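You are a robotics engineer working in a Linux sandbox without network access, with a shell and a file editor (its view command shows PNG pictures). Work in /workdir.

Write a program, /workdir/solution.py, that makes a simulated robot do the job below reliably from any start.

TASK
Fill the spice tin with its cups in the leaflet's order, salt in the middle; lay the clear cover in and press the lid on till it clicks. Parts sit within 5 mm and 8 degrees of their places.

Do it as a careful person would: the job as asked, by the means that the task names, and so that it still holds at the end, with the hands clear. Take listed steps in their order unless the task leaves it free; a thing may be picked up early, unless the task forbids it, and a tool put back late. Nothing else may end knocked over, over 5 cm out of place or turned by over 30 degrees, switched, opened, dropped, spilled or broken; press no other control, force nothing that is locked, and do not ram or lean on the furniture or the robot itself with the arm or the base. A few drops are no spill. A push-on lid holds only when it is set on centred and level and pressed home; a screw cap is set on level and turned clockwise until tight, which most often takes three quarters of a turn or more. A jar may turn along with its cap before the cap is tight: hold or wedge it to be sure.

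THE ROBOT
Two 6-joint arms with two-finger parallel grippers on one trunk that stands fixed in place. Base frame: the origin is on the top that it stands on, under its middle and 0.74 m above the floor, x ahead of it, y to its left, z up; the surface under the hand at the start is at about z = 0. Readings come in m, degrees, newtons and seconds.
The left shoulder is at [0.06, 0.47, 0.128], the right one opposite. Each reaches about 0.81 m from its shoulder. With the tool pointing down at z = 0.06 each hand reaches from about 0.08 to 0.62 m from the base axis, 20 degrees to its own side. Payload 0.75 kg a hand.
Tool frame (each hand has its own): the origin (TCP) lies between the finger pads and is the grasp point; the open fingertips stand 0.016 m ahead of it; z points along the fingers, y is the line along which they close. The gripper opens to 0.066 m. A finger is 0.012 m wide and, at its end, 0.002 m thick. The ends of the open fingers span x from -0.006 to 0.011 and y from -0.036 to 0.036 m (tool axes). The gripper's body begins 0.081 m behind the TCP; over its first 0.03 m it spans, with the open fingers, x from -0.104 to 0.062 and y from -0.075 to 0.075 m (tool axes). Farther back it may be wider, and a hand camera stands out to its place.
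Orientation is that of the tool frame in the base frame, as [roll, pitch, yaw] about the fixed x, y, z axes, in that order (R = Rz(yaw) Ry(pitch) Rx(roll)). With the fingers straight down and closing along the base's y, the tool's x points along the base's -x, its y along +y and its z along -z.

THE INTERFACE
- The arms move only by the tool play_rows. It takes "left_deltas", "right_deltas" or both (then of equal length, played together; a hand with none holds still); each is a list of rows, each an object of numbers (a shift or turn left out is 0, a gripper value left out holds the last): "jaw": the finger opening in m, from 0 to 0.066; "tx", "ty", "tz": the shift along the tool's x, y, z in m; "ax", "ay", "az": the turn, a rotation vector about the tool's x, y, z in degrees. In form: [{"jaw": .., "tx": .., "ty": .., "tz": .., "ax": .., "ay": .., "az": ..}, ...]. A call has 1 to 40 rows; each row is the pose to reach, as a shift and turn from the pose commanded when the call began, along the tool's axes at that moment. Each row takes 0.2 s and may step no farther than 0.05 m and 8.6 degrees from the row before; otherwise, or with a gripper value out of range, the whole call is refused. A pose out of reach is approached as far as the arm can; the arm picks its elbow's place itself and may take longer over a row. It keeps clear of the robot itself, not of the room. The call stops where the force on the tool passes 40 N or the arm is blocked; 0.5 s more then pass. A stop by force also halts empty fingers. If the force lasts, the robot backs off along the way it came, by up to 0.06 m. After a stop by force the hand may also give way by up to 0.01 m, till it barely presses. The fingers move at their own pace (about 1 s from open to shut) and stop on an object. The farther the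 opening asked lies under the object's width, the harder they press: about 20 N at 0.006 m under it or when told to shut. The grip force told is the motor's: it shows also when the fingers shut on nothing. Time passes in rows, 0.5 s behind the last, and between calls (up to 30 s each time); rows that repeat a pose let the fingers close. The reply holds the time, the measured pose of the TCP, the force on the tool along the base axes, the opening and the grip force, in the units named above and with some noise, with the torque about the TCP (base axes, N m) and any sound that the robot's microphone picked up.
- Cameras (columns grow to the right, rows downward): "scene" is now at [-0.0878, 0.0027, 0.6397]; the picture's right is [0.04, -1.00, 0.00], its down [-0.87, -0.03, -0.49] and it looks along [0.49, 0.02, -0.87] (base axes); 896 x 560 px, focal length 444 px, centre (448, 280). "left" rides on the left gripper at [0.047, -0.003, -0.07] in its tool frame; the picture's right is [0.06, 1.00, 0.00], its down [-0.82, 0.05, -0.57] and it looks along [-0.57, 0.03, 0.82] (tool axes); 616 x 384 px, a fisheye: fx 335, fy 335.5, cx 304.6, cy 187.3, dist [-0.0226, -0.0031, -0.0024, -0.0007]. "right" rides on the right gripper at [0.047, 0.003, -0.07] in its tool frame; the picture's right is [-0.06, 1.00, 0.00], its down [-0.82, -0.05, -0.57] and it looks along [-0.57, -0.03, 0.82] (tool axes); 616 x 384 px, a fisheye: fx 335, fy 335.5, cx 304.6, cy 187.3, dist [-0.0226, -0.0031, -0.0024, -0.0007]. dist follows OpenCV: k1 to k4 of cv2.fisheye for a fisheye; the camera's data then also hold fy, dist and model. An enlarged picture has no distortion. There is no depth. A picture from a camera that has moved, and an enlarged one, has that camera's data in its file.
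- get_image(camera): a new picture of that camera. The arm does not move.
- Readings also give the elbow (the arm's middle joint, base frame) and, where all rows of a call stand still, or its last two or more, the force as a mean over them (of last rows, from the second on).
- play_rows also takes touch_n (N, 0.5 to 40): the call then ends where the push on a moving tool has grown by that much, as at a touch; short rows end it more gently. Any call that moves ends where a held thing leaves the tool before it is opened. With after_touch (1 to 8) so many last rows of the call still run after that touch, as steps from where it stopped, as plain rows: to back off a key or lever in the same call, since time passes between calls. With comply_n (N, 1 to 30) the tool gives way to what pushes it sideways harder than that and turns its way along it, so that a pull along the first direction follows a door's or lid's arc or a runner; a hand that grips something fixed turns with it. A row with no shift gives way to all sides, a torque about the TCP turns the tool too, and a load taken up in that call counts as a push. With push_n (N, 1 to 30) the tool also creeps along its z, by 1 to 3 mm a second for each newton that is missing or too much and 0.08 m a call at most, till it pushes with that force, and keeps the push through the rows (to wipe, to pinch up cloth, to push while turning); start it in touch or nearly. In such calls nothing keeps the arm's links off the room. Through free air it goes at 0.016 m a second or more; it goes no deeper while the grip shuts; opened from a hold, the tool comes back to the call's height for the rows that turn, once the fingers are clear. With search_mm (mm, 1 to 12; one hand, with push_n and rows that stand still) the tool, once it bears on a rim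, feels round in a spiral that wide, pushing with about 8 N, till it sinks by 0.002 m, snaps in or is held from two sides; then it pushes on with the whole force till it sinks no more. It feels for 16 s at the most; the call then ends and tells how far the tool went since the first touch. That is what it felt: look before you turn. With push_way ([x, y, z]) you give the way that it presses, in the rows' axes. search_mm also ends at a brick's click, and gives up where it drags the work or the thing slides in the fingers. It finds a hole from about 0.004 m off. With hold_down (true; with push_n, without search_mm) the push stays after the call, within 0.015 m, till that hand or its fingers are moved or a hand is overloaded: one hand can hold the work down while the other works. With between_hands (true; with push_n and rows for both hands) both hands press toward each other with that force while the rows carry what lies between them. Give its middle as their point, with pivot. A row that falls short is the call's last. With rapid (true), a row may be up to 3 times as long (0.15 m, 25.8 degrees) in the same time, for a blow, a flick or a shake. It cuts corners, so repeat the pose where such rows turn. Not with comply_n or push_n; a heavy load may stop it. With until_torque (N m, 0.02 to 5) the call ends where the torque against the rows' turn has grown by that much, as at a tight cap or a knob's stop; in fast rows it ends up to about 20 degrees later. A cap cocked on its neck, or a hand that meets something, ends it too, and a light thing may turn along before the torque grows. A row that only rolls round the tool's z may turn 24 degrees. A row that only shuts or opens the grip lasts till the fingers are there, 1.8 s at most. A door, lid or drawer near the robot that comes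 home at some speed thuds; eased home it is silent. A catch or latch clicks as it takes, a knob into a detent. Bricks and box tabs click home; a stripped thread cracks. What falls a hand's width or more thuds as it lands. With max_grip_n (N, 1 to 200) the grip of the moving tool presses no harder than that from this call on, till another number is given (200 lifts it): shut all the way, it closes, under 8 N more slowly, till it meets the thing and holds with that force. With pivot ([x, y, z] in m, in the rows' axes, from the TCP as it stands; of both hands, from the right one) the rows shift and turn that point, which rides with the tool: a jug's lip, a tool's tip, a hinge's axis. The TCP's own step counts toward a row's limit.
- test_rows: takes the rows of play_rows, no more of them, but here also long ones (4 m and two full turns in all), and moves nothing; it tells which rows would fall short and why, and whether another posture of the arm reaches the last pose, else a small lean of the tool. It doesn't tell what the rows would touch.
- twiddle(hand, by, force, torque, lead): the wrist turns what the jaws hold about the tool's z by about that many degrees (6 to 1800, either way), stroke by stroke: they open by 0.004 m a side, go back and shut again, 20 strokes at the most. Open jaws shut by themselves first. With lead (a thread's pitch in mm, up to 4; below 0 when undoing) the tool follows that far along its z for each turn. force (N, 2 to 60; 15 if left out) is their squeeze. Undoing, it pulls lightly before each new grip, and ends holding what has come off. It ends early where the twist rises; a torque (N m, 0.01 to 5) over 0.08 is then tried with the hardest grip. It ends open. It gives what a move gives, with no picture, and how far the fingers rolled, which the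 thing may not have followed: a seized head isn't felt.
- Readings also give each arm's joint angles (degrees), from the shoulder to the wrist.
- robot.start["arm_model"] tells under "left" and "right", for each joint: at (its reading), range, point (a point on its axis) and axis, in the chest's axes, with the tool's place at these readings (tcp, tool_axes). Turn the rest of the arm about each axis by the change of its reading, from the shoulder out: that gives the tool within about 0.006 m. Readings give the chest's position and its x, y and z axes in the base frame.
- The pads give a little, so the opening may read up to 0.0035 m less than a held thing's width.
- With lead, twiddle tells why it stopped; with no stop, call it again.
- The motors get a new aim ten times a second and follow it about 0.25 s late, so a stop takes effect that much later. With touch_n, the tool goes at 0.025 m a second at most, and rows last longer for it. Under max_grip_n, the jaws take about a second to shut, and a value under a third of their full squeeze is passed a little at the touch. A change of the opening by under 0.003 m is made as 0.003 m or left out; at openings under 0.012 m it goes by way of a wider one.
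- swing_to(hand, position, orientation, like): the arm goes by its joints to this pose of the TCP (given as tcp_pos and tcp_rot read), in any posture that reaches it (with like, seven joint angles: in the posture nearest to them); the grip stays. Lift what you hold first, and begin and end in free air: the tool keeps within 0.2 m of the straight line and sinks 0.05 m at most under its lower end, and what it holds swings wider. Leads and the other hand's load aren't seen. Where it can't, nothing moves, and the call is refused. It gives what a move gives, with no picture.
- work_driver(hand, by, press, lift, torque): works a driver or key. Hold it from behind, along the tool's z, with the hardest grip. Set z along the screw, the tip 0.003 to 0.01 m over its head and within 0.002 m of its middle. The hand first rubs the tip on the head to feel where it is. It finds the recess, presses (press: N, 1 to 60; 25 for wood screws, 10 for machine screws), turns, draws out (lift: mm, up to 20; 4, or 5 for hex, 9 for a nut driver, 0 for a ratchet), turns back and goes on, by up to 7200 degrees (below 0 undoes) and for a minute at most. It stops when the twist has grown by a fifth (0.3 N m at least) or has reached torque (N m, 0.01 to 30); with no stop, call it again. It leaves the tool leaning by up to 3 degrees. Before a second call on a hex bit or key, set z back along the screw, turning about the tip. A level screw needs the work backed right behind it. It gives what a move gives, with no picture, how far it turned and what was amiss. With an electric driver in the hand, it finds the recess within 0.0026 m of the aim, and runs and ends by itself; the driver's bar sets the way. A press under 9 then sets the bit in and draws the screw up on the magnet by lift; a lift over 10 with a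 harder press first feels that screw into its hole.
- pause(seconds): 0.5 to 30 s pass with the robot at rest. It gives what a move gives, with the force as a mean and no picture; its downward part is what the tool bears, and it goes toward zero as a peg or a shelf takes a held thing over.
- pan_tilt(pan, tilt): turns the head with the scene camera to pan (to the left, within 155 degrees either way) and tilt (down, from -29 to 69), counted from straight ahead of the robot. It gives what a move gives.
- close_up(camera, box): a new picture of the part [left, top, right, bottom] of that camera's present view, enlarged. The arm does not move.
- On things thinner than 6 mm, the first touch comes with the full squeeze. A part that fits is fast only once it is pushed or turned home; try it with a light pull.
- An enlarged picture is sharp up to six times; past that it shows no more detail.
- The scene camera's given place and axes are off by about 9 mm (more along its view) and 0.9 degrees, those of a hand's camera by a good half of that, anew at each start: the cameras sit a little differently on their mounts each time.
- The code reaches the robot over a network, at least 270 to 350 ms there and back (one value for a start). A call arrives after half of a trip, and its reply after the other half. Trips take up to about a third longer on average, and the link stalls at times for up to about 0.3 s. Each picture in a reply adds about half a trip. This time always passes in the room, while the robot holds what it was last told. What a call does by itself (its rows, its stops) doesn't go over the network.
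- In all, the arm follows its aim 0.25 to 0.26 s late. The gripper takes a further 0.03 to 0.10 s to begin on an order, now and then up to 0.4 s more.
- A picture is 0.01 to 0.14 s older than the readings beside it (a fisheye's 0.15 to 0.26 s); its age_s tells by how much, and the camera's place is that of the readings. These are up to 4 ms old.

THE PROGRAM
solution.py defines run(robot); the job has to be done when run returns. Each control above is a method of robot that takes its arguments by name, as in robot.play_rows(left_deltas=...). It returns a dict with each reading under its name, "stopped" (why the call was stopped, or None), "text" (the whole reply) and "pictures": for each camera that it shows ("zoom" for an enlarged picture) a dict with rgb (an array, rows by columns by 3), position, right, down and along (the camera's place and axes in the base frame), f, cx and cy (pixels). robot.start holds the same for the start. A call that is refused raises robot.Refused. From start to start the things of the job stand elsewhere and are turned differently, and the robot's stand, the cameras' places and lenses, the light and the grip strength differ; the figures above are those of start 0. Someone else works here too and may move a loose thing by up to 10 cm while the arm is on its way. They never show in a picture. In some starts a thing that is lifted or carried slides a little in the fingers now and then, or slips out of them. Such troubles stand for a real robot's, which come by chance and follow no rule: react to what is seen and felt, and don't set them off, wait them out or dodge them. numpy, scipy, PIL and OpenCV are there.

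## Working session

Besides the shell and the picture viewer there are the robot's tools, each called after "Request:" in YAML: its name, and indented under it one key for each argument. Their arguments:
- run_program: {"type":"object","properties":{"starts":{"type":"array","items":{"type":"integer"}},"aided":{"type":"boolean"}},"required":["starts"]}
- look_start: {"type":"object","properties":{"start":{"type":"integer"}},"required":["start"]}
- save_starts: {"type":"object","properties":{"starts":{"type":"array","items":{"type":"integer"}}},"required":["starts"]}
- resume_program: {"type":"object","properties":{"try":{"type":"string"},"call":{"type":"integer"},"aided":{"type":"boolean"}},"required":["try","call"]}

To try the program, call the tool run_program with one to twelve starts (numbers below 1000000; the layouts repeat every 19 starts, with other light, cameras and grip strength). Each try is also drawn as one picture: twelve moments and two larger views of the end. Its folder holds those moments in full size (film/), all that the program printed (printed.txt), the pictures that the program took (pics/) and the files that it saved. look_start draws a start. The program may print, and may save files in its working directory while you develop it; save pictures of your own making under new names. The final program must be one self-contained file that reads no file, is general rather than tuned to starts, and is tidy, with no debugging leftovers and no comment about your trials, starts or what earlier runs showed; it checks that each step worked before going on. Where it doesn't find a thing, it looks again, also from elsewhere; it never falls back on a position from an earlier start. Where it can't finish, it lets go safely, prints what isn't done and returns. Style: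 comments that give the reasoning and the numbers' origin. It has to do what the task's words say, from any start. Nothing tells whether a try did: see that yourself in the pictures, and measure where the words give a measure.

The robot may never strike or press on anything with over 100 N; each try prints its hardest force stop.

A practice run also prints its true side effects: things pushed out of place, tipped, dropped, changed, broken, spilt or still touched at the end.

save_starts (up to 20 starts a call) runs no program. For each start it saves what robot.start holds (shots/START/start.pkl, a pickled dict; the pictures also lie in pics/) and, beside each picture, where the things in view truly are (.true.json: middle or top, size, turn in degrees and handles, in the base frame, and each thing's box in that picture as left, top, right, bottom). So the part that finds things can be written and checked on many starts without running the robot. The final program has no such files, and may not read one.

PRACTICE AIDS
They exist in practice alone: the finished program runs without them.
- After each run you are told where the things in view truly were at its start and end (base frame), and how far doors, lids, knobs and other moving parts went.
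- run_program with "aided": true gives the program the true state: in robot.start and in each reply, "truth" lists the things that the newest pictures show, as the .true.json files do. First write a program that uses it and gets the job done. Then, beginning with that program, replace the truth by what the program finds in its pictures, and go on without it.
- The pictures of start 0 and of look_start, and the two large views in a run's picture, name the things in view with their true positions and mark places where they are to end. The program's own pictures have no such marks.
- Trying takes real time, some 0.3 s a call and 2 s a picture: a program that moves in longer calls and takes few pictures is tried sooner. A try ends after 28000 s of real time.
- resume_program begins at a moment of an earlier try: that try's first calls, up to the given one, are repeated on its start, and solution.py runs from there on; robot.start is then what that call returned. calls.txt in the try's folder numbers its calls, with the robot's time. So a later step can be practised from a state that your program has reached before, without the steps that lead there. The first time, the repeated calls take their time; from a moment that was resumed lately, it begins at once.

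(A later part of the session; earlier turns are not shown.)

```bash
cd /workdir; python3 -c "
import json,pickle
for i in range(19):
    t=json.load(open(f'shots/{i}/pics/000_scene.true.json'))
    s=pickle.load(open(f'shots/{i}/start.pkl','rb'))
    print('---',i, s['left_tcp_pos'], s['right_tcp_pos'], s['head pan, tilt'], s['pictures']['scene']['position'], s['pictures']['scene']['f'], s['arm_model']['left']['point'][1], s['chest position'])
    for th in t['things']:
        print('   ',th['name'],th['centre'],th.get('size'),th.get('yaw'),th.get('tilt'),th.get('foot_top_z'))
"
python3 -c "
from PIL import Image
import numpy as np
for k in range(0,19,4):
    ims=[Image.open(f'shots/{i}/pics/000_scene.png') for i in range(k,min(k+4,19))]
    W=Image.new('RGB',(896*2,560*2))
    for j,im in enumerate(ims): W.paste(im,((j%2)*896,(j//2)*560))
    W.save(f'pics/m{k}.png')
"
```

```text
--- 0 [0.2973, 0.2948, 0.3515] [0.2877, -0.0224, 0.2326] [2.1, 60.6] [-0.0878  0.0027  0.6397] 444.1 [0.06, 0.47, 0.0] [0.0001, -0.0001, 0.128]
    round spice tin [0.32, -0.005, 0.043] [0.183, 0.183, 0.062] -90.0 0 [0.012, 0.074]
    salt cup [0.186, -0.249, 0.025] [0.057, 0.057, 0.038] 154.0 16 [-0.003, 0.054]
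    turmeric cup [0.223, 0.32, 0.031] [0.057, 0.057, 0.038] 165.0 0 [0.012, 0.05]
    chilli cup [0.477, -0.005, 0.031] [0.057, 0.057, 0.038] -90.0 0 [0.012, 0.05]
    oregano cup [0.196, -0.156, 0.027] [0.057, 0.057, 0.038] 119.0 21 [-0.005, 0.059]
    coriander cup [0.477, 0.083, 0.031] [0.057, 0.057, 0.038] -90.0 0 [0.012, 0.05]
    peppercorn cup [0.198, 0.157, 0.027] [0.057, 0.057, 0.038] 71.0 23 [-0.004, 0.059]
    cumin cup [0.465, -0.084, 0.031] [0.057, 0.057, 0.038] -13.0 0 [0.012, 0.05]
    clear cover [0.429, 0.279, 0.021] [0.173, 0.173, 0.018] -90.0 0 [0.012, 0.03]
    spice tin lid [0.413, -0.237, 0.029] [0.182, 0.182, 0.034] -90.0 0 [0.012, 0.046]
    dark wooden board [0.365, -0.005, 0.006] [0.68, 0.31, 0.012] -90.0 0 [0.0, 0.012]
    spice tin leaflet [0.625, -0.005, 0.133] [0.42, 0.193, 0.265] -90.0 0 [0.0, 0.265]
    red napkin [0.356, 0.485, 0.021] None None None None
--- 1 [0.324, 0.3255, 0.235] [0.286, -0.0398, 0.2722] [-6.7, 68.7] [-0.0953 -0.0074  0.6191] 442.2 [0.06, 0.47, 0.0] [0.0001, -0.0, 0.1281]
    round spice tin [0.22, -0.005, 0.043] [0.183, 0.183, 0.062] -90.0 0 [0.012, 0.074]
    salt cup [0.061, -0.161, 0.019] [0.057, 0.057, 0.038] 135.0 0 [0.0, 0.038]
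    turmeric cup [0.135, 0.282, 0.031] [0.057, 0.057, 0.038] 87.0 0 [0.012, 0.05]
    chilli cup [0.377, -0.005, 0.031] [0.057, 0.057, 0.038] -90.0 0 [0.012, 0.05]
    oregano cup [0.095, -0.303, 0.027] [0.057, 0.057, 0.038] -176.0 20 [-0.002, 0.055]
    coriander cup [0.377, 0.083, 0.031] [0.057, 0.057, 0.038] -90.0 0 [0.012, 0.05]
    peppercorn cup [0.064, 0.153, 0.019] [0.057, 0.057, 0.038] 12.0 0 [0.0, 0.038]
    cumin cup [0.377, -0.093, 0.031] [0.057, 0.057, 0.038] -90.0 0 [0.012, 0.05]
    clear cover [0.313, 0.227, 0.021] [0.173, 0.173, 0.018] -90.0 0 [0.012, 0.03]
    spice tin lid [0.277, -0.298, 0.029] [0.182, 0.182, 0.034] -92.0 0 [0.012, 0.046]
    dark wooden board [0.265, -0.005, 0.006] [0.68, 0.31, 0.012] -90.0 0 [0.0, 0.012]
    red napkin [0.256, 0.485, 0.021] None None None None
    spice tin leaflet [0.525, -0.005, 0.133] [0.42, 0.193, 0.265] -90.0 0 [0.0, 0.265]
--- 2 [0.2874, 0.3044, 0.3493] [0.396, -0.4692, 0.2038] [22.5, 66.6] [-0.1011  0.0244  0.6326] 348.6 [0.06, 0.47, 0.0] [0.0001, -0.0, 0.1279]
    round spice tin [0.32, 0.045, 0.043] [0.183, 0.183, 0.062] -90.0 0 [0.012, 0.074]
    salt cup [0.171, -0.2, 0.019] [0.057, 0.057, 0.038] 16.0 0 [0.0, 0.038]
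    turmeric cup [0.192, 0.328, 0.026] [0.057, 0.057, 0.038] 36.0 18 [-0.004, 0.057]
    chilli cup [0.474, 0.032, 0.031] [0.057, 0.057, 0.038] 85.0 0 [0.012, 0.05]
    oregano cup [0.216, -0.112, 0.031] [0.057, 0.057, 0.038] 53.0 0 [0.012, 0.05]
    coriander cup [0.477, 0.133, 0.031] [0.057, 0.057, 0.038] -90.0 0 [0.012, 0.05]
    peppercorn cup [0.233, 0.22, 0.031] [0.057, 0.057, 0.038] -14.0 0 [0.012, 0.05]
    cumin cup [0.477, -0.043, 0.031] [0.057, 0.057, 0.038] -90.0 0 [0.012, 0.05]
    clear cover [0.413, 0.277, 0.021] [0.173, 0.173, 0.018] -90.0 0 [0.012, 0.03]
    spice tin lid [0.413, -0.187, 0.029] [0.182, 0.182, 0.034] -90.0 0 [0.012, 0.046]
    red napkin [0.356, 0.535, 0.021] None None None None
    dark wooden board [0.365, 0.045, 0.006] [0.68, 0.31, 0.012] -90.0 0 [0.0, 0.012]
--- 3 [0.3126, 0.1645, 0.2337] [0.3457, -0.0714, 0.2325] [-12.3, 56.0] [-0.0836 -0.0167  0.6457] 355.8 [0.06, 0.47, 0.0] [0.0001, -0.0001, 0.1281]
    round spice tin [0.32, -0.055, 0.043] [0.183, 0.183, 0.062] -90.0 0 [0.012, 0.074]
    salt cup [0.172, -0.336, 0.019] [0.057, 0.057, 0.038] 89.0 0 [0.0, 0.038]
    turmeric cup [0.163, 0.196, 0.019] [0.057, 0.057, 0.038] 29.0 0 [0.0, 0.038]
    chilli cup [0.477, -0.055, 0.031] [0.057, 0.057, 0.038] -90.0 0 [0.012, 0.05]
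    oregano cup [0.22, -0.212, 0.031] [0.057, 0.057, 0.038] 122.0 0 [0.012, 0.05]
    coriander cup [0.477, 0.033, 0.031] [0.057, 0.057, 0.038] -90.0 0 [0.012, 0.05]
    peppercorn cup [0.163, 0.084, 0.019] [0.057, 0.057, 0.038] 121.0 0 [0.0, 0.038]
    cumin cup [0.477, -0.143, 0.031] [0.057, 0.057, 0.038] -90.0 0 [0.012, 0.05]
    clear cover [0.374, 0.21, 0.021] [0.173, 0.173, 0.018] -171.0 0 [0.012, 0.03]
    spice tin lid [0.413, -0.287, 0.029] [0.182, 0.182, 0.034] -90.0 0 [0.012, 0.046]
    dark wooden board [0.365, -0.055, 0.006] [0.68, 0.31, 0.012] -90.0 0 [0.0, 0.012]
    spice tin leaflet [0.629, -0.069, 0.133] [0.42, 0.193, 0.265] -90.0 0 [0.0, 0.265]
    red napkin [0.356, 0.435, 0.021] None None None None
--- 4 [0.2925, 0.1989, 0.2661] [0.3468, -0.0645, 0.2329] [-0.1, 60.5] [-0.0876 -0.      0.6399] 362.6 [0.06, 0.47, 0.0] [-0.0001, -0.0001, 0.128]
    round spice tin [0.27, -0.005, 0.043] [0.183, 0.183, 0.062] -90.0 0 [0.012, 0.074]
    salt cup [0.144, -0.311, 0.026] [0.057, 0.057, 0.038] -161.0 19 [-0.003, 0.056]
    turmeric cup [0.232, 0.189, 0.031] [0.057, 0.057, 0.038] 174.0 0 [0.012, 0.05]
    chilli cup [0.427, -0.054, 0.031] [0.057, 0.057, 0.038] -13.0 0 [0.012, 0.05]
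    oregano cup [0.185, -0.224, 0.031] [0.057, 0.057, 0.038] 89.0 0 [0.012, 0.05]
    coriander cup [0.427, 0.083, 0.031] [0.057, 0.057, 0.038] -90.0 0 [0.012, 0.05]
    peppercorn cup [0.122, 0.247, 0.019] [0.057, 0.057, 0.038] 33.0 0 [0.0, 0.038]
    cumin cup [0.4, -0.176, 0.031] [0.057, 0.057, 0.038] -108.0 0 [0.012, 0.05]
    clear cover [0.363, 0.227, 0.021] [0.173, 0.173, 0.018] -90.0 0 [0.012, 0.03]
    spice tin lid [0.342, -0.33, 0.029] [0.182, 0.182, 0.034] -99.0 0 [0.012, 0.046]
    dark wooden board [0.315, -0.005, 0.006] [0.68, 0.31, 0.012] -90.0 0 [0.0, 0.012]
    spice tin leaflet [0.575, -0.005, 0.133] [0.42, 0.193, 0.265] -90.0 0 [0.0, 0.265]
    red napkin [0.306, 0.485, 0.021] None None None None
--- 5 [0.317, 0.1553, 0.285] [0.2839, -0.0516, 0.2576] [-2.4, 58.7] [-0.0852 -0.0032  0.6422] 376.8 [0.06, 0.47, 0.0] [-0.0001, 0.0001, 0.1281]
    round spice tin [0.32, -0.055, 0.043] [0.183, 0.183, 0.062] -90.0 0 [0.012, 0.074]
    salt cup [0.178, -0.345, 0.019] [0.057, 0.057, 0.038] 102.0 0 [0.0, 0.038]
    turmeric cup [0.214, 0.249, 0.031] [0.057, 0.057, 0.038] 5.0 0 [0.012, 0.05]
    chilli cup [0.477, -0.055, 0.031] [0.057, 0.057, 0.038] -90.0 0 [0.012, 0.05]
    oregano cup [0.191, -0.209, 0.026] [0.057, 0.057, 0.038] -108.0 18 [-0.003, 0.055]
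    coriander cup [0.477, 0.033, 0.031] [0.057, 0.057, 0.038] -90.0 0 [0.012, 0.05]
    peppercorn cup [0.262, 0.135, 0.031] [0.057, 0.057, 0.038] 22.0 0 [0.012, 0.05]
    cumin cup [0.477, -0.143, 0.031] [0.057, 0.057, 0.038] -90.0 0 [0.012, 0.05]
    clear cover [0.413, 0.177, 0.021] [0.173, 0.173, 0.018] -90.0 0 [0.012, 0.03]
    spice tin lid [0.413, -0.287, 0.029] [0.182, 0.182, 0.034] -90.0 0 [0.012, 0.046]
    dark wooden board [0.365, -0.055, 0.006] [0.68, 0.31, 0.012] -90.0 0 [0.0, 0.012]
    spice tin leaflet [0.625, -0.055, 0.133] [0.42, 0.193, 0.265] -90.0 0 [0.0, 0.265]
    red napkin [0.356, 0.435, 0.021] None None None None
--- 6 [0.3514, 0.2259, 0.2348] [0.3491, -0.0517, 0.2324] [3.9, 60.2] [-0.0874  0.0049  0.6402] 353.4 [0.06, 0.47, 0.0] [0.0, -0.0, 0.128]
    round spice tin [0.32, -0.005, 0.043] [0.183, 0.183, 0.062] -90.0 0 [0.012, 0.074]
    salt cup [0.17, -0.194, 0.019] [0.057, 0.057, 0.038] -155.0 0 [0.0, 0.038]
    turmeric cup [0.242, 0.144, 0.031] [0.057, 0.057, 0.038] 168.0 0 [0.012, 0.05]
    chilli cup [0.477, -0.005, 0.031] [0.057, 0.057, 0.038] -90.0 0 [0.012, 0.05]
    oregano cup [0.194, -0.302, 0.027] [0.057, 0.057, 0.038] -36.0 19 [-0.005, 0.058]
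    coriander cup [0.458, 0.087, 0.031] [0.057, 0.057, 0.038] -180.0 0 [0.012, 0.05]
    peppercorn cup [0.168, 0.279, 0.019] [0.057, 0.057, 0.038] -131.0 0 [0.0, 0.038]
    cumin cup [0.477, -0.093, 0.031] [0.057, 0.057, 0.038] -90.0 0 [0.012, 0.05]
    clear cover [0.413, 0.227, 0.021] [0.173, 0.173, 0.018] -90.0 0 [0.012, 0.03]
    spice tin lid [0.413, -0.237, 0.029] [0.182, 0.182, 0.034] -90.0 0 [0.012, 0.046]
    dark wooden board [0.365, -0.005, 0.006] [0.68, 0.31, 0.012] -90.0 0 [0.0, 0.012]
    spice tin leaflet [0.63, 0.01, 0.133] [0.42, 0.193, 0.265] -90.0 0 [0.0, 0.265]
    red napkin [0.356, 0.485, 0.021] None None None None
--- 7 [0.3122, 0.1652, 0.2686] [0.2768, -0.0804, 0.2811] [-9.1, 52.4] [-0.0785 -0.013   0.6509] 333.8 [0.06, 0.47, 0.0] [0.0001, -0.0, 0.1279]
    round spice tin [0.32, -0.055, 0.043] [0.183, 0.183, 0.062] -90.0 0 [0.012, 0.074]
    salt cup [0.272, -0.38, 0.031] [0.057, 0.057, 0.038] 66.0 0 [0.012, 0.05]
    turmeric cup [0.193, 0.247, 0.026] [0.057, 0.057, 0.038] -65.0 19 [-0.004, 0.057]
    chilli cup [0.477, -0.055, 0.031] [0.057, 0.057, 0.038] -90.0 0 [0.012, 0.05]
    oregano cup [0.185, -0.204, 0.025] [0.057, 0.057, 0.038] -163.0 15 [-0.002, 0.053]
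    coriander cup [0.477, 0.033, 0.031] [0.057, 0.057, 0.038] -90.0 0 [0.012, 0.05]
    peppercorn cup [0.172, 0.121, 0.019] [0.057, 0.057, 0.038] 72.0 0 [0.0, 0.038]
    cumin cup [0.477, -0.143, 0.031] [0.057, 0.057, 0.038] -90.0 0 [0.012, 0.05]
    clear cover [0.411, 0.195, 0.021] [0.173, 0.173, 0.018] 95.0 0 [0.012, 0.03]
    spice tin lid [0.413, -0.287, 0.029] [0.182, 0.182, 0.034] -90.0 0 [0.012, 0.046]
    dark wooden board [0.365, -0.055, 0.006] [0.68, 0.31, 0.012] -90.0 0 [0.0, 0.012]
    red napkin [0.356, 0.435, 0.021] None None None None
    spice tin leaflet [0.625, -0.055, 0.133] [0.42, 0.193, 0.265] -90.0 0 [0.0, 0.265]
--- 8 [0.3066, 0.1755, 0.2557] [0.273, -0.0916, 0.2739] [-15.2, 52.5] [-0.0805 -0.0215  0.6506] 353.2 [0.06, 0.47, 0.0] [-0.0001, -0.0003, 0.1282]
    round spice tin [0.316, -0.058, 0.043] [0.183, 0.183, 0.062] -90.0 0 [0.012, 0.074]
    salt cup [0.238, -0.335, 0.031] [0.057, 0.057, 0.038] -77.0 0 [0.012, 0.05]
    turmeric cup [0.265, 0.114, 0.031] [0.057, 0.057, 0.038] -107.0 0 [0.012, 0.05]
    chilli cup [0.473, -0.059, 0.031] [0.057, 0.057, 0.038] -90.0 0 [0.012, 0.05]
    oregano cup [0.255, -0.21, 0.031] [0.057, 0.057, 0.038] -90.0 0 [0.012, 0.05]
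    coriander cup [0.474, 0.029, 0.031] [0.057, 0.057, 0.038] -90.0 0 [0.012, 0.05]
    peppercorn cup [0.169, 0.096, 0.019] [0.057, 0.057, 0.038] 32.0 0 [0.0, 0.038]
    cumin cup [0.473, -0.147, 0.031] [0.057, 0.057, 0.038] -90.0 0 [0.012, 0.05]
    clear cover [0.411, 0.173, 0.021] [0.173, 0.173, 0.018] -90.0 0 [0.012, 0.03]
    spice tin lid [0.435, -0.387, 0.028] [0.182, 0.182, 0.034] -97.0 8 [-0.004, 0.06]
    dark wooden board [0.361, -0.059, 0.006] [0.68, 0.31, 0.012] -90.0 0 [0.0, 0.012]
    red napkin [0.356, 0.435, 0.021] None None None None
    spice tin leaflet [0.625, -0.055, 0.133] [0.42, 0.193, 0.265] -90.0 0 [0.0, 0.265]
--- 9 [0.3364, 0.2476, 0.2774] [0.3463, -0.0693, 0.2329] [-16.0, 55.4] [-0.0842 -0.0219  0.6465] 420.3 [0.06, 0.47, 0.0] [0.0001, -0.0001, 0.1278]
    round spice tin [0.32, -0.055, 0.043] [0.183, 0.183, 0.062] -90.0 0 [0.012, 0.074]
    salt cup [0.213, -0.355, 0.031] [0.057, 0.057, 0.038] -86.0 0 [0.012, 0.05]
    turmeric cup [0.237, 0.246, 0.031] [0.057, 0.057, 0.038] 12.0 0 [0.012, 0.05]
    chilli cup [0.477, -0.055, 0.031] [0.057, 0.057, 0.038] -90.0 0 [0.012, 0.05]
    oregano cup [0.161, -0.137, 0.019] [0.057, 0.057, 0.038] 90.0 0 [0.0, 0.038]
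    coriander cup [0.477, 0.033, 0.031] [0.057, 0.057, 0.038] -90.0 0 [0.012, 0.05]
    peppercorn cup [0.161, 0.094, 0.019] [0.057, 0.057, 0.038] 178.0 0 [0.0, 0.038]
    cumin cup [0.477, -0.143, 0.031] [0.057, 0.057, 0.038] -90.0 0 [0.012, 0.05]
    clear cover [0.413, 0.177, 0.021] [0.173, 0.173, 0.018] -90.0 0 [0.012, 0.03]
    spice tin lid [0.413, -0.287, 0.029] [0.182, 0.182, 0.034] -90.0 0 [0.012, 0.046]
    dark wooden board [0.365, -0.055, 0.006] [0.68, 0.31, 0.012] -90.0 0 [0.0, 0.012]
    spice tin leaflet [0.625, -0.055, 0.133] [0.42, 0.193, 0.265] -90.0 0 [0.0, 0.265]
    red napkin [0.356, 0.435, 0.021] None None None None
--- 10 [0.3087, 0.1704, 0.2351] [0.3512, -0.0375, 0.2293] [-19.2, 63.5] [-0.0956 -0.0224  0.6361] 349.3 [0.06, 0.47, 0.0] [0.0002, 0.0001, 0.1279]
    round spice tin [0.315, -0.027, 0.043] [0.183, 0.183, 0.062] 81.0 0 [0.012, 0.074]
    salt cup [0.264, -0.316, 0.031] [0.057, 0.057, 0.038] -102.0 0 [0.012, 0.05]
    turmeric cup [0.274, 0.264, 0.031] [0.057, 0.057, 0.038] -17.0 0 [0.012, 0.05]
    chilli cup [0.477, -0.055, 0.031] [0.057, 0.057, 0.038] -90.0 0 [0.012, 0.05]
    oregano cup [0.179, -0.226, 0.019] [0.057, 0.057, 0.038] 129.0 0 [0.0, 0.038]
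    coriander cup [0.477, 0.033, 0.031] [0.057, 0.057, 0.038] -90.0 0 [0.012, 0.05]
    peppercorn cup [0.186, 0.177, 0.025] [0.057, 0.057, 0.038] 94.0 15 [-0.001, 0.052]
    cumin cup [0.477, -0.143, 0.031] [0.057, 0.057, 0.038] -90.0 0 [0.012, 0.05]
    clear cover [0.413, 0.177, 0.021] [0.173, 0.173, 0.018] -90.0 0 [0.012, 0.03]
    spice tin lid [0.413, -0.287, 0.029] [0.182, 0.182, 0.034] -90.0 0 [0.012, 0.046]
    dark wooden board [0.365, -0.055, 0.006] [0.68, 0.31, 0.012] -90.0 0 [0.0, 0.012]
    spice tin leaflet [0.625, -0.055, 0.133] [0.42, 0.193, 0.265] -90.0 0 [0.0, 0.265]
    red napkin [0.356, 0.435, 0.021] None None None None
--- 11 [0.353, 0.467, 0.2795] [0.3958, -0.4704, 0.2035] [11.0, 59.6] [-0.0878  0.014   0.641 ] 385.8 [0.06, 0.47, 0.0] [0.0001, -0.0, 0.128]
    round spice tin [0.267, 0.043, 0.043] [0.183, 0.183, 0.062] -90.0 0 [0.012, 0.074]
    salt cup [0.201, -0.288, 0.031] [0.057, 0.057, 0.038] 92.0 0 [0.012, 0.05]
    turmeric cup [0.205, 0.317, 0.031] [0.057, 0.057, 0.038] 105.0 0 [0.012, 0.05]
    chilli cup [0.406, 0.051, 0.031] [0.057, 0.057, 0.038] 87.0 0 [0.012, 0.05]
    oregano cup [0.149, -0.118, 0.029] [0.057, 0.057, 0.038] 74.0 27 [-0.004, 0.062]
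    coriander cup [0.424, 0.132, 0.031] [0.057, 0.057, 0.038] -90.0 0 [0.012, 0.05]
    peppercorn cup [0.219, 0.211, 0.031] [0.057, 0.057, 0.038] 115.0 0 [0.012, 0.05]
    cumin cup [0.425, -0.044, 0.031] [0.057, 0.057, 0.038] -90.0 0 [0.012, 0.05]
    clear cover [0.36, 0.275, 0.021] [0.173, 0.173, 0.018] -90.0 0 [0.012, 0.03]
    spice tin lid [0.361, -0.189, 0.029] [0.182, 0.182, 0.034] -90.0 0 [0.012, 0.046]
    red napkin [0.306, 0.535, 0.021] None None None None
--- 12 [0.3081, 0.1727, 0.2342] [0.343, -0.0842, 0.2332] [2.2, 54.6] [-0.0801  0.003   0.6477] 362.0 [0.06, 0.47, 0.0] [0.0, 0.0, 0.1281]
    round spice tin [0.32, -0.055, 0.043] [0.183, 0.183, 0.062] -90.0 0 [0.012, 0.074]
    salt cup [0.234, -0.372, 0.031] [0.057, 0.057, 0.038] 15.0 0 [0.012, 0.05]
    turmeric cup [0.259, 0.255, 0.031] [0.057, 0.057, 0.038] 121.0 0 [0.012, 0.05]
    chilli cup [0.477, -0.055, 0.031] [0.057, 0.057, 0.038] -90.0 0 [0.012, 0.05]
    oregano cup [0.161, -0.121, 0.019] [0.057, 0.057, 0.038] -155.0 0 [0.0, 0.038]
    coriander cup [0.477, 0.033, 0.031] [0.057, 0.057, 0.038] -90.0 0 [0.012, 0.05]
    peppercorn cup [0.174, 0.035, 0.019] [0.057, 0.057, 0.038] -165.0 0 [0.0, 0.038]
    cumin cup [0.477, -0.143, 0.031] [0.057, 0.057, 0.038] -90.0 0 [0.012, 0.05]
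    clear cover [0.413, 0.177, 0.021] [0.173, 0.173, 0.018] -90.0 0 [0.012, 0.03]
    spice tin lid [0.413, -0.287, 0.029] [0.182, 0.182, 0.034] -90.0 0 [0.012, 0.046]
    dark wooden board [0.365, -0.055, 0.006] [0.68, 0.31, 0.012] -90.0 0 [0.0, 0.012]
    spice tin leaflet [0.625, -0.055, 0.133] [0.42, 0.193, 0.265] -90.0 0 [0.0, 0.265]
    red napkin [0.356, 0.435, 0.021] None None None None
--- 13 [0.2872, 0.3041, 0.3508] [0.2874, -0.0237, 0.2327] [1.9, 55.0] [-0.0806  0.0026  0.6471] 397.2 [0.06, 0.47, 0.0] [0.0002, 0.0001, 0.128]
    round spice tin [0.27, -0.005, 0.043] [0.183, 0.183, 0.062] -90.0 0 [0.012, 0.074]
    salt cup [0.187, -0.337, 0.031] [0.057, 0.057, 0.038] -106.0 0 [0.012, 0.05]
    turmeric cup [0.201, 0.346, 0.028] [0.057, 0.057, 0.038] -89.0 24 [-0.001, 0.057]
    chilli cup [0.427, -0.005, 0.031] [0.057, 0.057, 0.038] -90.0 0 [0.012, 0.05]
    oregano cup [0.145, -0.209, 0.027] [0.057, 0.057, 0.038] 122.0 20 [-0.005, 0.058]
    coriander cup [0.427, 0.083, 0.031] [0.057, 0.057, 0.038] -90.0 0 [0.012, 0.05]
    peppercorn cup [0.189, 0.195, 0.031] [0.057, 0.057, 0.038] -46.0 0 [0.012, 0.05]
    cumin cup [0.427, -0.093, 0.031] [0.057, 0.057, 0.038] -90.0 0 [0.012, 0.05]
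    clear cover [0.363, 0.227, 0.021] [0.173, 0.173, 0.018] -90.0 0 [0.012, 0.03]
    spice tin lid [0.363, -0.237, 0.029] [0.182, 0.182, 0.034] -90.0 0 [0.012, 0.046]
    dark wooden board [0.315, -0.005, 0.006] [0.68, 0.31, 0.012] -90.0 0 [0.0, 0.012]
    spice tin leaflet [0.575, -0.005, 0.133] [0.42, 0.193, 0.265] -90.0 0 [0.0, 0.265]
    red napkin [0.306, 0.485, 0.021] None None None None
--- 14 [0.3152, 0.1596, 0.2858] [0.3232, -0.1409, 0.2339] [-2.1, 58.8] [-0.0854 -0.0028  0.642 ] 405.6 [0.06, 0.47, 0.0] [-0.0001, 0.0, 0.128]
    round spice tin [0.32, -0.055, 0.043] [0.183, 0.183, 0.062] -90.0 0 [0.012, 0.074]
    salt cup [0.264, -0.359, 0.031] [0.057, 0.057, 0.038] 82.0 0 [0.012, 0.05]
    turmeric cup [0.176, 0.109, 0.019] [0.057, 0.057, 0.038] -6.0 0 [0.0, 0.038]
    chilli cup [0.477, -0.055, 0.031] [0.057, 0.057, 0.038] -90.0 0 [0.012, 0.05]
    oregano cup [0.223, -0.203, 0.031] [0.057, 0.057, 0.038] -14.0 0 [0.012, 0.05]
    coriander cup [0.477, 0.033, 0.031] [0.057, 0.057, 0.038] -90.0 0 [0.012, 0.05]
    peppercorn cup [0.258, 0.16, 0.031] [0.057, 0.057, 0.038] -12.0 0 [0.012, 0.05]
    cumin cup [0.477, -0.143, 0.031] [0.057, 0.057, 0.038] -90.0 0 [0.012, 0.05]
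    clear cover [0.413, 0.177, 0.021] [0.173, 0.173, 0.018] -90.0 0 [0.012, 0.03]
    spice tin lid [0.413, -0.287, 0.029] [0.182, 0.182, 0.034] -90.0 0 [0.012, 0.046]
    dark wooden board [0.365, -0.055, 0.006] [0.68, 0.31, 0.012] -90.0 0 [0.0, 0.012]
    spice tin leaflet [0.629, -0.083, 0.133] [0.42, 0.193, 0.265] -90.0 0 [0.0, 0.265]
    red napkin [0.356, 0.435, 0.021] None None None None
--- 15 [0.2976, 0.192, 0.2994] [0.3455, -0.0724, 0.2325] [-5.7, 55.2] [-0.0812 -0.0079  0.6469] 375.6 [0.06, 0.47, 0.0] [0.0, 0.0001, 0.128]
    round spice tin [0.315, -0.06, 0.043] [0.183, 0.183, 0.062] -91.0 0 [0.012, 0.074]
    salt cup [0.21, -0.385, 0.031] [0.057, 0.057, 0.038] -7.0 0 [0.012, 0.05]
    turmeric cup [0.193, 0.265, 0.027] [0.057, 0.057, 0.038] -90.0 20 [-0.001, 0.054]
    chilli cup [0.472, -0.061, 0.031] [0.057, 0.057, 0.038] -91.0 0 [0.012, 0.05]
    oregano cup [0.245, -0.215, 0.031] [0.057, 0.057, 0.038] -145.0 0 [0.012, 0.05]
    coriander cup [0.462, 0.025, 0.031] [0.057, 0.057, 0.038] 171.0 0 [0.012, 0.05]
    peppercorn cup [0.228, 0.111, 0.031] [0.057, 0.057, 0.038] 24.0 0 [0.012, 0.05]
    cumin cup [0.472, -0.149, 0.031] [0.057, 0.057, 0.038] -91.0 0 [0.012, 0.05]
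    clear cover [0.411, 0.171, 0.021] [0.173, 0.173, 0.018] -91.0 0 [0.012, 0.03]
    spice tin lid [0.406, -0.293, 0.029] [0.182, 0.182, 0.034] -91.0 0 [0.012, 0.046]
    dark wooden board [0.36, -0.06, 0.006] [0.68, 0.31, 0.012] -91.0 0 [0.0, 0.012]
    spice tin leaflet [0.631, -0.068, 0.133] [0.42, 0.193, 0.265] -91.0 0 [0.0, 0.265]
    red napkin [0.356, 0.435, 0.021] None None None None
--- 16 [0.3054, 0.2858, 0.3431] [0.3952, -0.4689, 0.2034] [9.0, 68.3] [-0.0995  0.0096  0.6307] 372.8 [0.06, 0.47, 0.0] [-0.0002, 0.0, 0.1281]
    round spice tin [0.27, -0.005, 0.043] [0.183, 0.183, 0.062] -90.0 0 [0.012, 0.074]
    salt cup [0.143, -0.254, 0.026] [0.057, 0.057, 0.038] 19.0 19 [-0.003, 0.056]
    turmeric cup [0.117, 0.205, 0.019] [0.057, 0.057, 0.038] 155.0 0 [0.0, 0.038]
    chilli cup [0.427, -0.005, 0.031] [0.057, 0.057, 0.038] -90.0 0 [0.012, 0.05]
    oregano cup [0.145, -0.153, 0.027] [0.057, 0.057, 0.038] -70.0 20 [-0.004, 0.057]
    coriander cup [0.427, 0.083, 0.031] [0.057, 0.057, 0.038] -90.0 0 [0.012, 0.05]
    peppercorn cup [0.198, 0.314, 0.031] [0.057, 0.057, 0.038] 124.0 0 [0.012, 0.05]
    cumin cup [0.427, -0.093, 0.031] [0.057, 0.057, 0.038] -90.0 0 [0.012, 0.05]
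    clear cover [0.363, 0.227, 0.021] [0.173, 0.173, 0.018] -90.0 0 [0.012, 0.03]
    spice tin lid [0.363, -0.237, 0.029] [0.182, 0.182, 0.034] -90.0 0 [0.012, 0.046]
    red napkin [0.306, 0.485, 0.021] None None None None
    dark wooden board [0.315, -0.005, 0.006] [0.68, 0.31, 0.012] -90.0 0 [0.0, 0.012]
--- 17 [0.3078, 0.1727, 0.256] [0.3309, -0.1219, 0.2337] [-12.9, 60.8] [-0.0899 -0.016   0.6394] 373.3 [0.06, 0.47, 0.0] [-0.0, 0.0002, 0.1281]
    round spice tin [0.32, -0.055, 0.043] [0.183, 0.183, 0.062] -90.0 0 [0.012, 0.074]
    salt cup [0.229, -0.359, 0.031] [0.057, 0.057, 0.038] 87.0 0 [0.012, 0.05]
    turmeric cup [0.175, 0.045, 0.019] [0.057, 0.057, 0.038] 143.0 0 [0.0, 0.038]
    chilli cup [0.477, -0.055, 0.031] [0.057, 0.057, 0.038] -90.0 0 [0.012, 0.05]
    oregano cup [0.165, -0.095, 0.019] [0.057, 0.057, 0.038] 11.0 0 [0.0, 0.038]
    coriander cup [0.477, 0.033, 0.031] [0.057, 0.057, 0.038] -90.0 0 [0.012, 0.05]
    peppercorn cup [0.161, 0.148, 0.019] [0.057, 0.057, 0.038] 65.0 0 [0.0, 0.038]
    cumin cup [0.477, -0.143, 0.031] [0.057, 0.057, 0.038] -90.0 0 [0.012, 0.05]
    clear cover [0.333, 0.197, 0.021] [0.173, 0.173, 0.018] 1.0 0 [0.012, 0.03]
    spice tin lid [0.413, -0.287, 0.029] [0.182, 0.182, 0.034] -90.0 0 [0.012, 0.046]
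    dark wooden board [0.365, -0.055, 0.006] [0.68, 0.31, 0.012] -90.0 0 [0.0, 0.012]
    spice tin leaflet [0.632, -0.022, 0.133] [0.42, 0.193, 0.265] -90.0 0 [0.0, 0.265]
    red napkin [0.356, 0.435, 0.021] None None None None
--- 18 [0.2888, 0.2038, 0.2778] [0.3398, -0.0942, 0.2332] [-7.9, 55.0] [-0.0814 -0.0109  0.6471] 399.3 [0.06, 0.47, 0.0] [-0.0002, -0.0, 0.1278]
    round spice tin [0.32, -0.055, 0.043] [0.183, 0.183, 0.062] -90.0 0 [0.012, 0.074]
    salt cup [0.175, -0.073, 0.019] [0.057, 0.057, 0.038] 95.0 0 [0.0, 0.038]
    turmeric cup [0.191, 0.253, 0.026] [0.057, 0.057, 0.038] -100.0 17 [-0.002, 0.054]
    chilli cup [0.477, -0.055, 0.031] [0.057, 0.057, 0.038] -90.0 0 [0.012, 0.05]
    oregano cup [0.215, -0.342, 0.031] [0.057, 0.057, 0.038] 135.0 0 [0.012, 0.05]
    coriander cup [0.477, 0.033, 0.031] [0.057, 0.057, 0.038] -90.0 0 [0.012, 0.05]
    peppercorn cup [0.278, 0.301, 0.026] [0.057, 0.057, 0.038] 16.0 19 [-0.003, 0.056]
    cumin cup [0.477, -0.143, 0.031] [0.057, 0.057, 0.038] -90.0 0 [0.012, 0.05]
    clear cover [0.413, 0.177, 0.021] [0.173, 0.173, 0.018] -90.0 0 [0.012, 0.03]
    spice tin lid [0.413, -0.287, 0.029] [0.182, 0.182, 0.034] -90.0 0 [0.012, 0.046]
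    dark wooden board [0.365, -0.055, 0.006] [0.68, 0.31, 0.012] -90.0 0 [0.0, 0.012]
    spice tin leaflet [0.628, -0.072, 0.133] [0.42, 0.193, 0.265] -90.0 0 [0.0, 0.265]
    red napkin [0.356, 0.435, 0.021] None None None None
```

View /workdir/pics/m0.png

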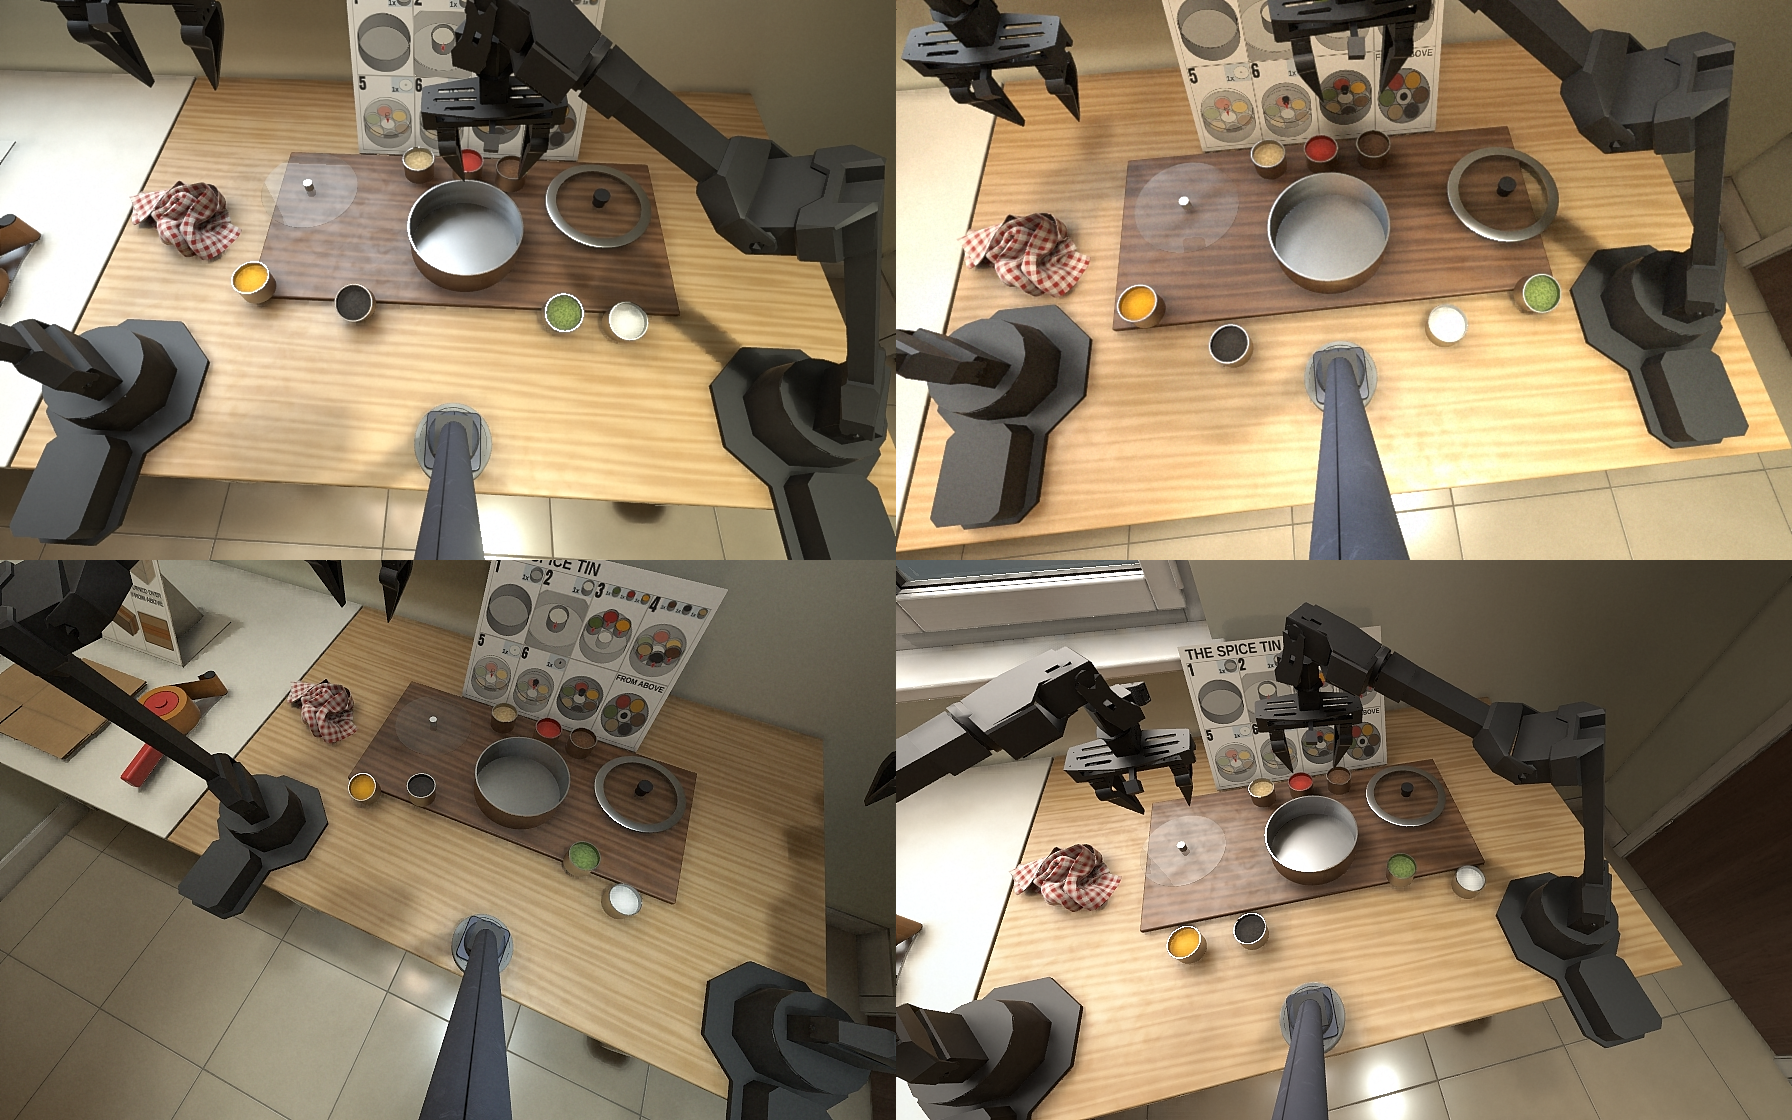

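View /workdir/pics/m8.png

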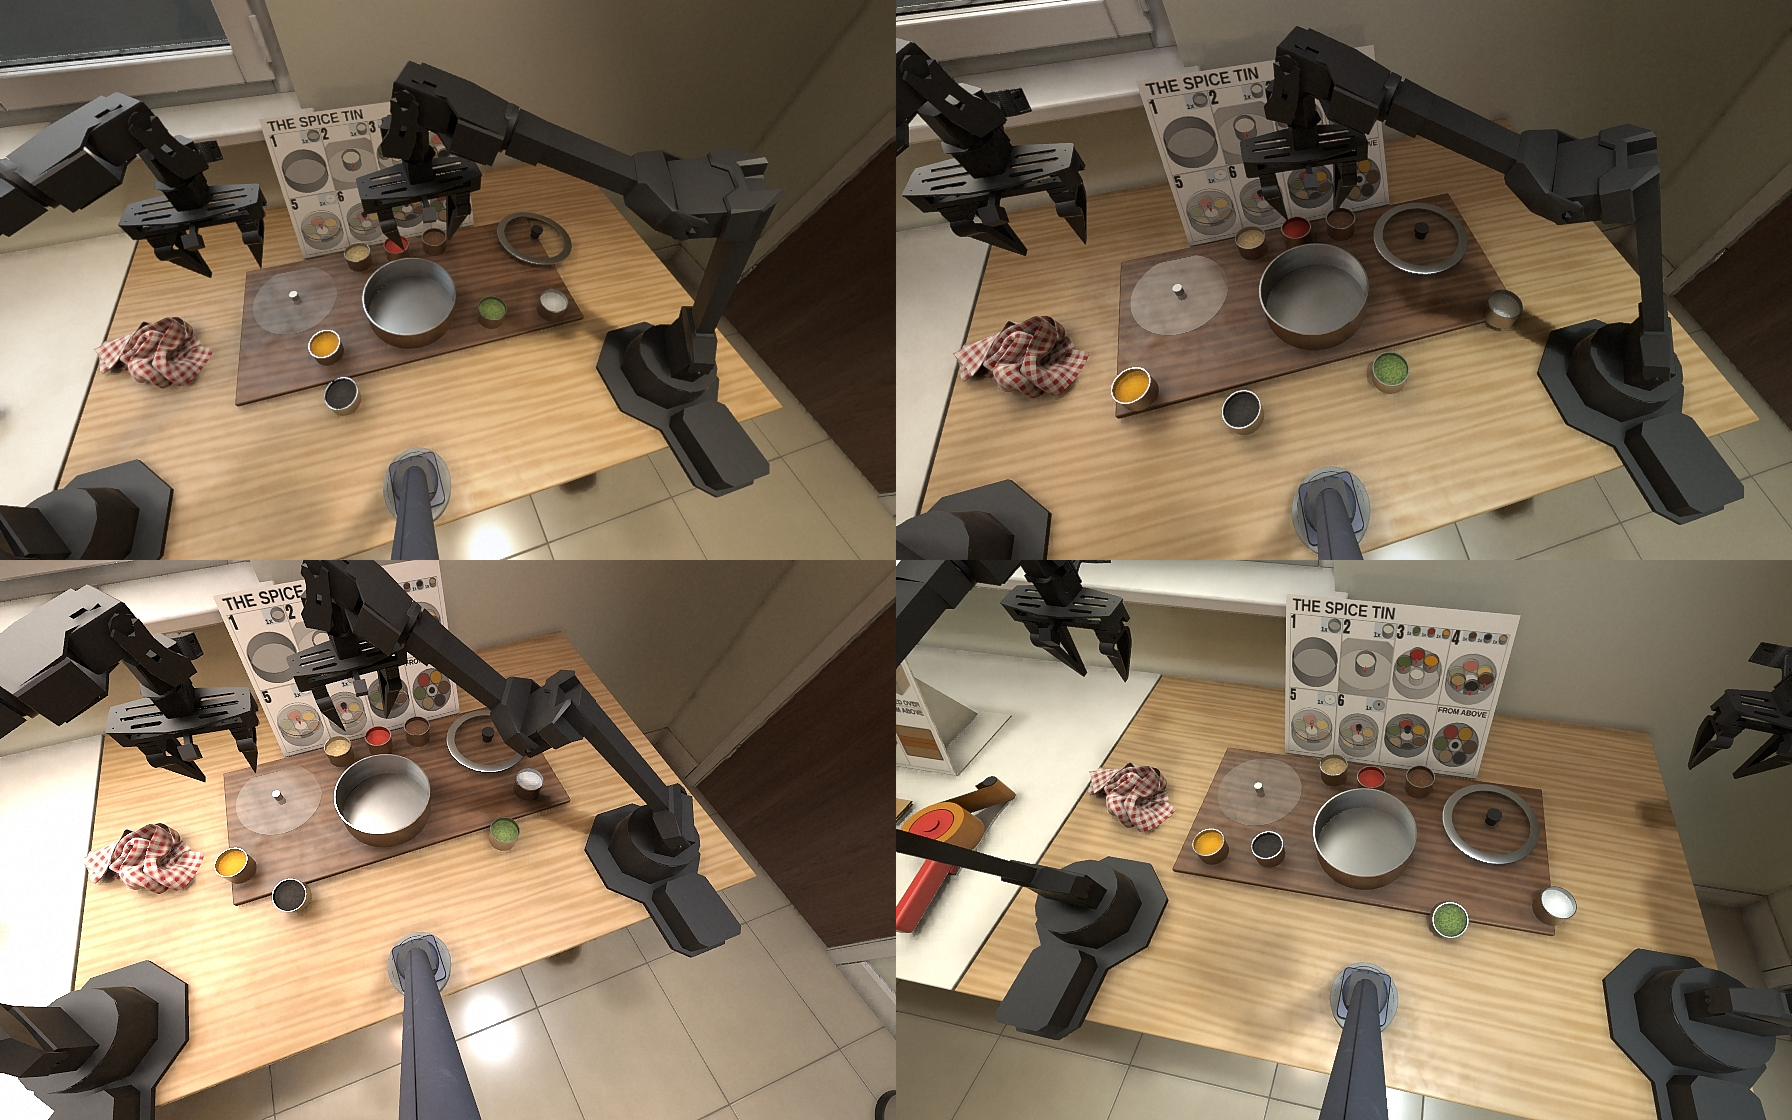

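```bash
cd /workdir; cat > solution.py <<'EOF'
import numpy as np, pickle
from scipy.spatial.transform import Rotation as Rot

def proj(p, X):
    d=np.array(X)-p['position']
    return np.array([p['cx']+p['f']*(d@p['right'])/(d@p['along']), p['cy']+p['f']*(d@p['down'])/(d@p['along'])])

def run(robot):
    s=robot.start
    T={t['name']:t for t in s['truth']}
    print(s['truth'])
    r=robot.swing_to(hand='right',position=[0.3,-0.45,0.3],orientation=[180,0,180]); print(r['text'])
    r=robot.swing_to(hand='left',position=[0.3,0.45,0.3],orientation=[180,0,180]); print(r['text'])
    r=robot.pan_tilt(pan=0,tilt=45); print(r['text']); print(r.keys(), r['pictures'].keys())
    r=robot.get_image(camera='scene'); print(r['text'])
    T={t['name']:t for t in r['truth']}
    p=r['pictures']['scene']
    b=T['spice tin leaflet']['box']
    r=robot.close_up(camera='scene',box=b); print(r['text'])
    print({k:(v if k!='rgb' else v.shape) for k,v in r['pictures']['zoom'].items()})
    w=(b[2]-b[0])/2;h=(b[3]-b[1])/2
    for i in range(2):
        for j in range(2):
            robot.close_up(camera='scene',box=[b[0]+i*w-5,b[1]+j*h-5,b[0]+i*w+w+5,b[1]+j*h+h+5])
    for n in ['round spice tin','clear cover','spice tin lid','salt cup','chilli cup','oregano cup']:
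        b=T[n]['box']
        r=robot.close_up(camera='scene',box=[b[0]-10,b[1]-10,b[2]+10,b[3]+10])
        print(n,{k:(v if k!='rgb' else v.shape) for k,v in r['pictures']['zoom'].items()})
EOF
```

```text
(no output)
```

Request:
run_program:
  starts: [0]
  aided: true

```text
start 0: the program crashed; ended at 6 s after 4 calls; force stops 0; side effects: none; picture: runs/002_start0/film.png
truly, at the start (base frame, m): round spice tin middle [0.32, -0.005, 0.043], turned -90.0 degrees; salt cup middle [0.186, -0.249, 0.025], turned 154.0 degrees; turmeric cup middle [0.223, 0.32, 0.031], turned 165.0 degrees; chilli cup middle [0.477, -0.005, 0.031], turned -90.0 degrees; oregano cup middle [0.196, -0.156, 0.027], turned 119.0 degrees; coriander cup middle [0.477, 0.083, 0.031], turned -90.0 degrees; peppercorn cup middle [0.198, 0.157, 0.027], turned 71.0 degrees; cumin cup middle [0.465, -0.084, 0.031], turned -13.0 degrees; clear cover middle [0.429, 0.279, 0.021], turned -90.0 degrees; spice tin lid middle [0.413, -0.237, 0.029], turned -90.0 degrees; dark wooden board middle [0.365, -0.005, 0.006], turned -90.0 degrees; spice tin leaflet middle [0.625, -0.005, 0.133], turned -90.0 degrees; red napkin middle [0.356, 0.485, 0.021], its own corners [[0.315, 0.506, 0.001], [0.341, 0.385, 0.003], [0.331, 0.545, 0.03], [0.366, 0.573, 0.001]], 20% lying open
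truly, at the end (base frame, m): round spice tin middle [0.32, -0.005, 0.043], turned -90.0 degrees; salt cup middle [0.186, -0.249, 0.025], turned 154.0 degrees; turmeric cup middle [0.223, 0.32, 0.031], turned 165.0 degrees; chilli cup middle [0.477, -0.005, 0.031], turned -90.0 degrees; oregano cup middle [0.196, -0.156, 0.027], turned 119.0 degrees; coriander cup middle [0.477, 0.083, 0.031], turned -90.0 degrees; peppercorn cup middle [0.198, 0.157, 0.027], turned 71.0 degrees; cumin cup middle [0.465, -0.084, 0.031], turned -13.0 degrees; clear cover middle [0.429, 0.279, 0.021], turned -90.0 degrees; spice tin lid middle [0.413, -0.237, 0.029], turned -90.0 degrees; red napkin middle [0.356, 0.485, 0.021], its own corners [[0.315, 0.506, 0.001], [0.341, 0.385, 0.003], [0.331, 0.545, 0.03], [0.366, 0.573, 0.001]], 20% lying open; red tape gun middle [0.159, 0.766, 0.029], turned 10.0 degrees
_opening: 0.0659
right_gripper_force: 0.1
right_joint angles: [4.9, -19.9, 0.0, 97.4, -0.2, 103.6, 4.7]
right_elbow: [0.0141, -0.4739, 0.4299]
chest position: [0.0001, -0.0001, 0.128]
chest axes: [[1.0, -0.0001, 0.0], [0.0001, 1.0, 0.0], [0.0, 0.0, 1.0]]
head pan, tilt: [2.1, 60.6]
t: 3.8
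left_tcp_pos: [0.3017, 0.4492, 0.2965]
left_tcp_rot: [179.8, -1.1, 180.0]
left_ft_force: [2.6, -0.6, 2.5]
left_moment: [0.03, 0.05, 0.04]
left_opening: 0.0659
left_gripper_force: 0.0
left_joint angles: [5.0, -19.9, 0.0, 97.2, -0.1, 103.9, 4.9]
left_elbow: [0.014, 0.4743, 0.43]
right_tcp_pos: [0.3018, -0.4495, 0.2955]
right_tcp_rot: [-179.8, -1.0, -179.9]
right_ft_force: [2.2, -0.3, 2.0]
right_moment: [0.01, 0.08, -0.04]
right_opening: 0.0659
right_gripper_force: 0.0
right_joint angles: [4.9, -20.0, 0.0, 97.5, -0.1, 103.6, 4.7]
right_elbow: [0.0141, -0.4739, 0.4299]
chest position: [0.0001, -0.0001, 0.128]
chest axes: [[1.0, 0.0, 0.0], [0.0, 1.0, 0.0], [0.0, 0.0, 1.0]]
head pan, tilt: [2.1, 60.6]
t: 5.3
left_tcp_pos: [0.3014, 0.4492, 0.2962]
left_tcp_rot: [179.8, -1.1, 180.0]
left_ft_force: [2.6, -1.1, 1.4]
left_moment: [0.03, 0.05, 0.0]
left_opening: 0.0659
left_gripper_force: 0.0
left_joint angles: [5.0, -19.9, 0.0, 97.3, -0.1, 103.8, 4.9]
left_elbow: [0.014, 0.4743, 0.43]
right_tcp_pos: [0.3017, -0.4495, 0.2954]
right_tcp_rot: [-179.8, -1.0, -179.9]
right_ft_force: [1.9, 0.8, 2.0]
right_moment: [-0.02, 0.07, -0.03]
right_opening: 0.0659
right_gripper_force: 0.1
right_joint angles: [4.9, -20.0, 0.0, 97.5, -0.1, 103.6, 4.7]
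right_elbow: [0.0141, -0.4739, 0.4299]
chest position: [0.0001, -0.0001, 0.128]
chest axes: [[1.0, 0.0, 0.0], [0.0, 1.0, 0.0], [0.0, 0.0, 1.0]]
head pan, tilt: [0.0, 45.1]
dict_keys(['stopped', 'text', 't', 'left_tcp_pos', 'left_tcp_rot', 'left_ft_force', 'left_moment', 'left_opening', 'left_gripper_force', 'left_joint angles', 'left_elbow', 'right_tcp_pos', 'right_tcp_rot', 'right_ft_force', 'right_moment', 'right_opening', 'right_gripper_force', 'right_joint angles', 'right_elbow', 'chest position', 'chest axes', 'head pan, tilt', 'truth', 'pictures']) dict_keys([])
taken
Traceback (most recent call last):
  File "solution.py", line 18, in run
    b=T['spice tin leaflet']['box']
      ~^^^^^^^^^^^^^^^^^^^^^
KeyError: 'spice tin leaflet'
```

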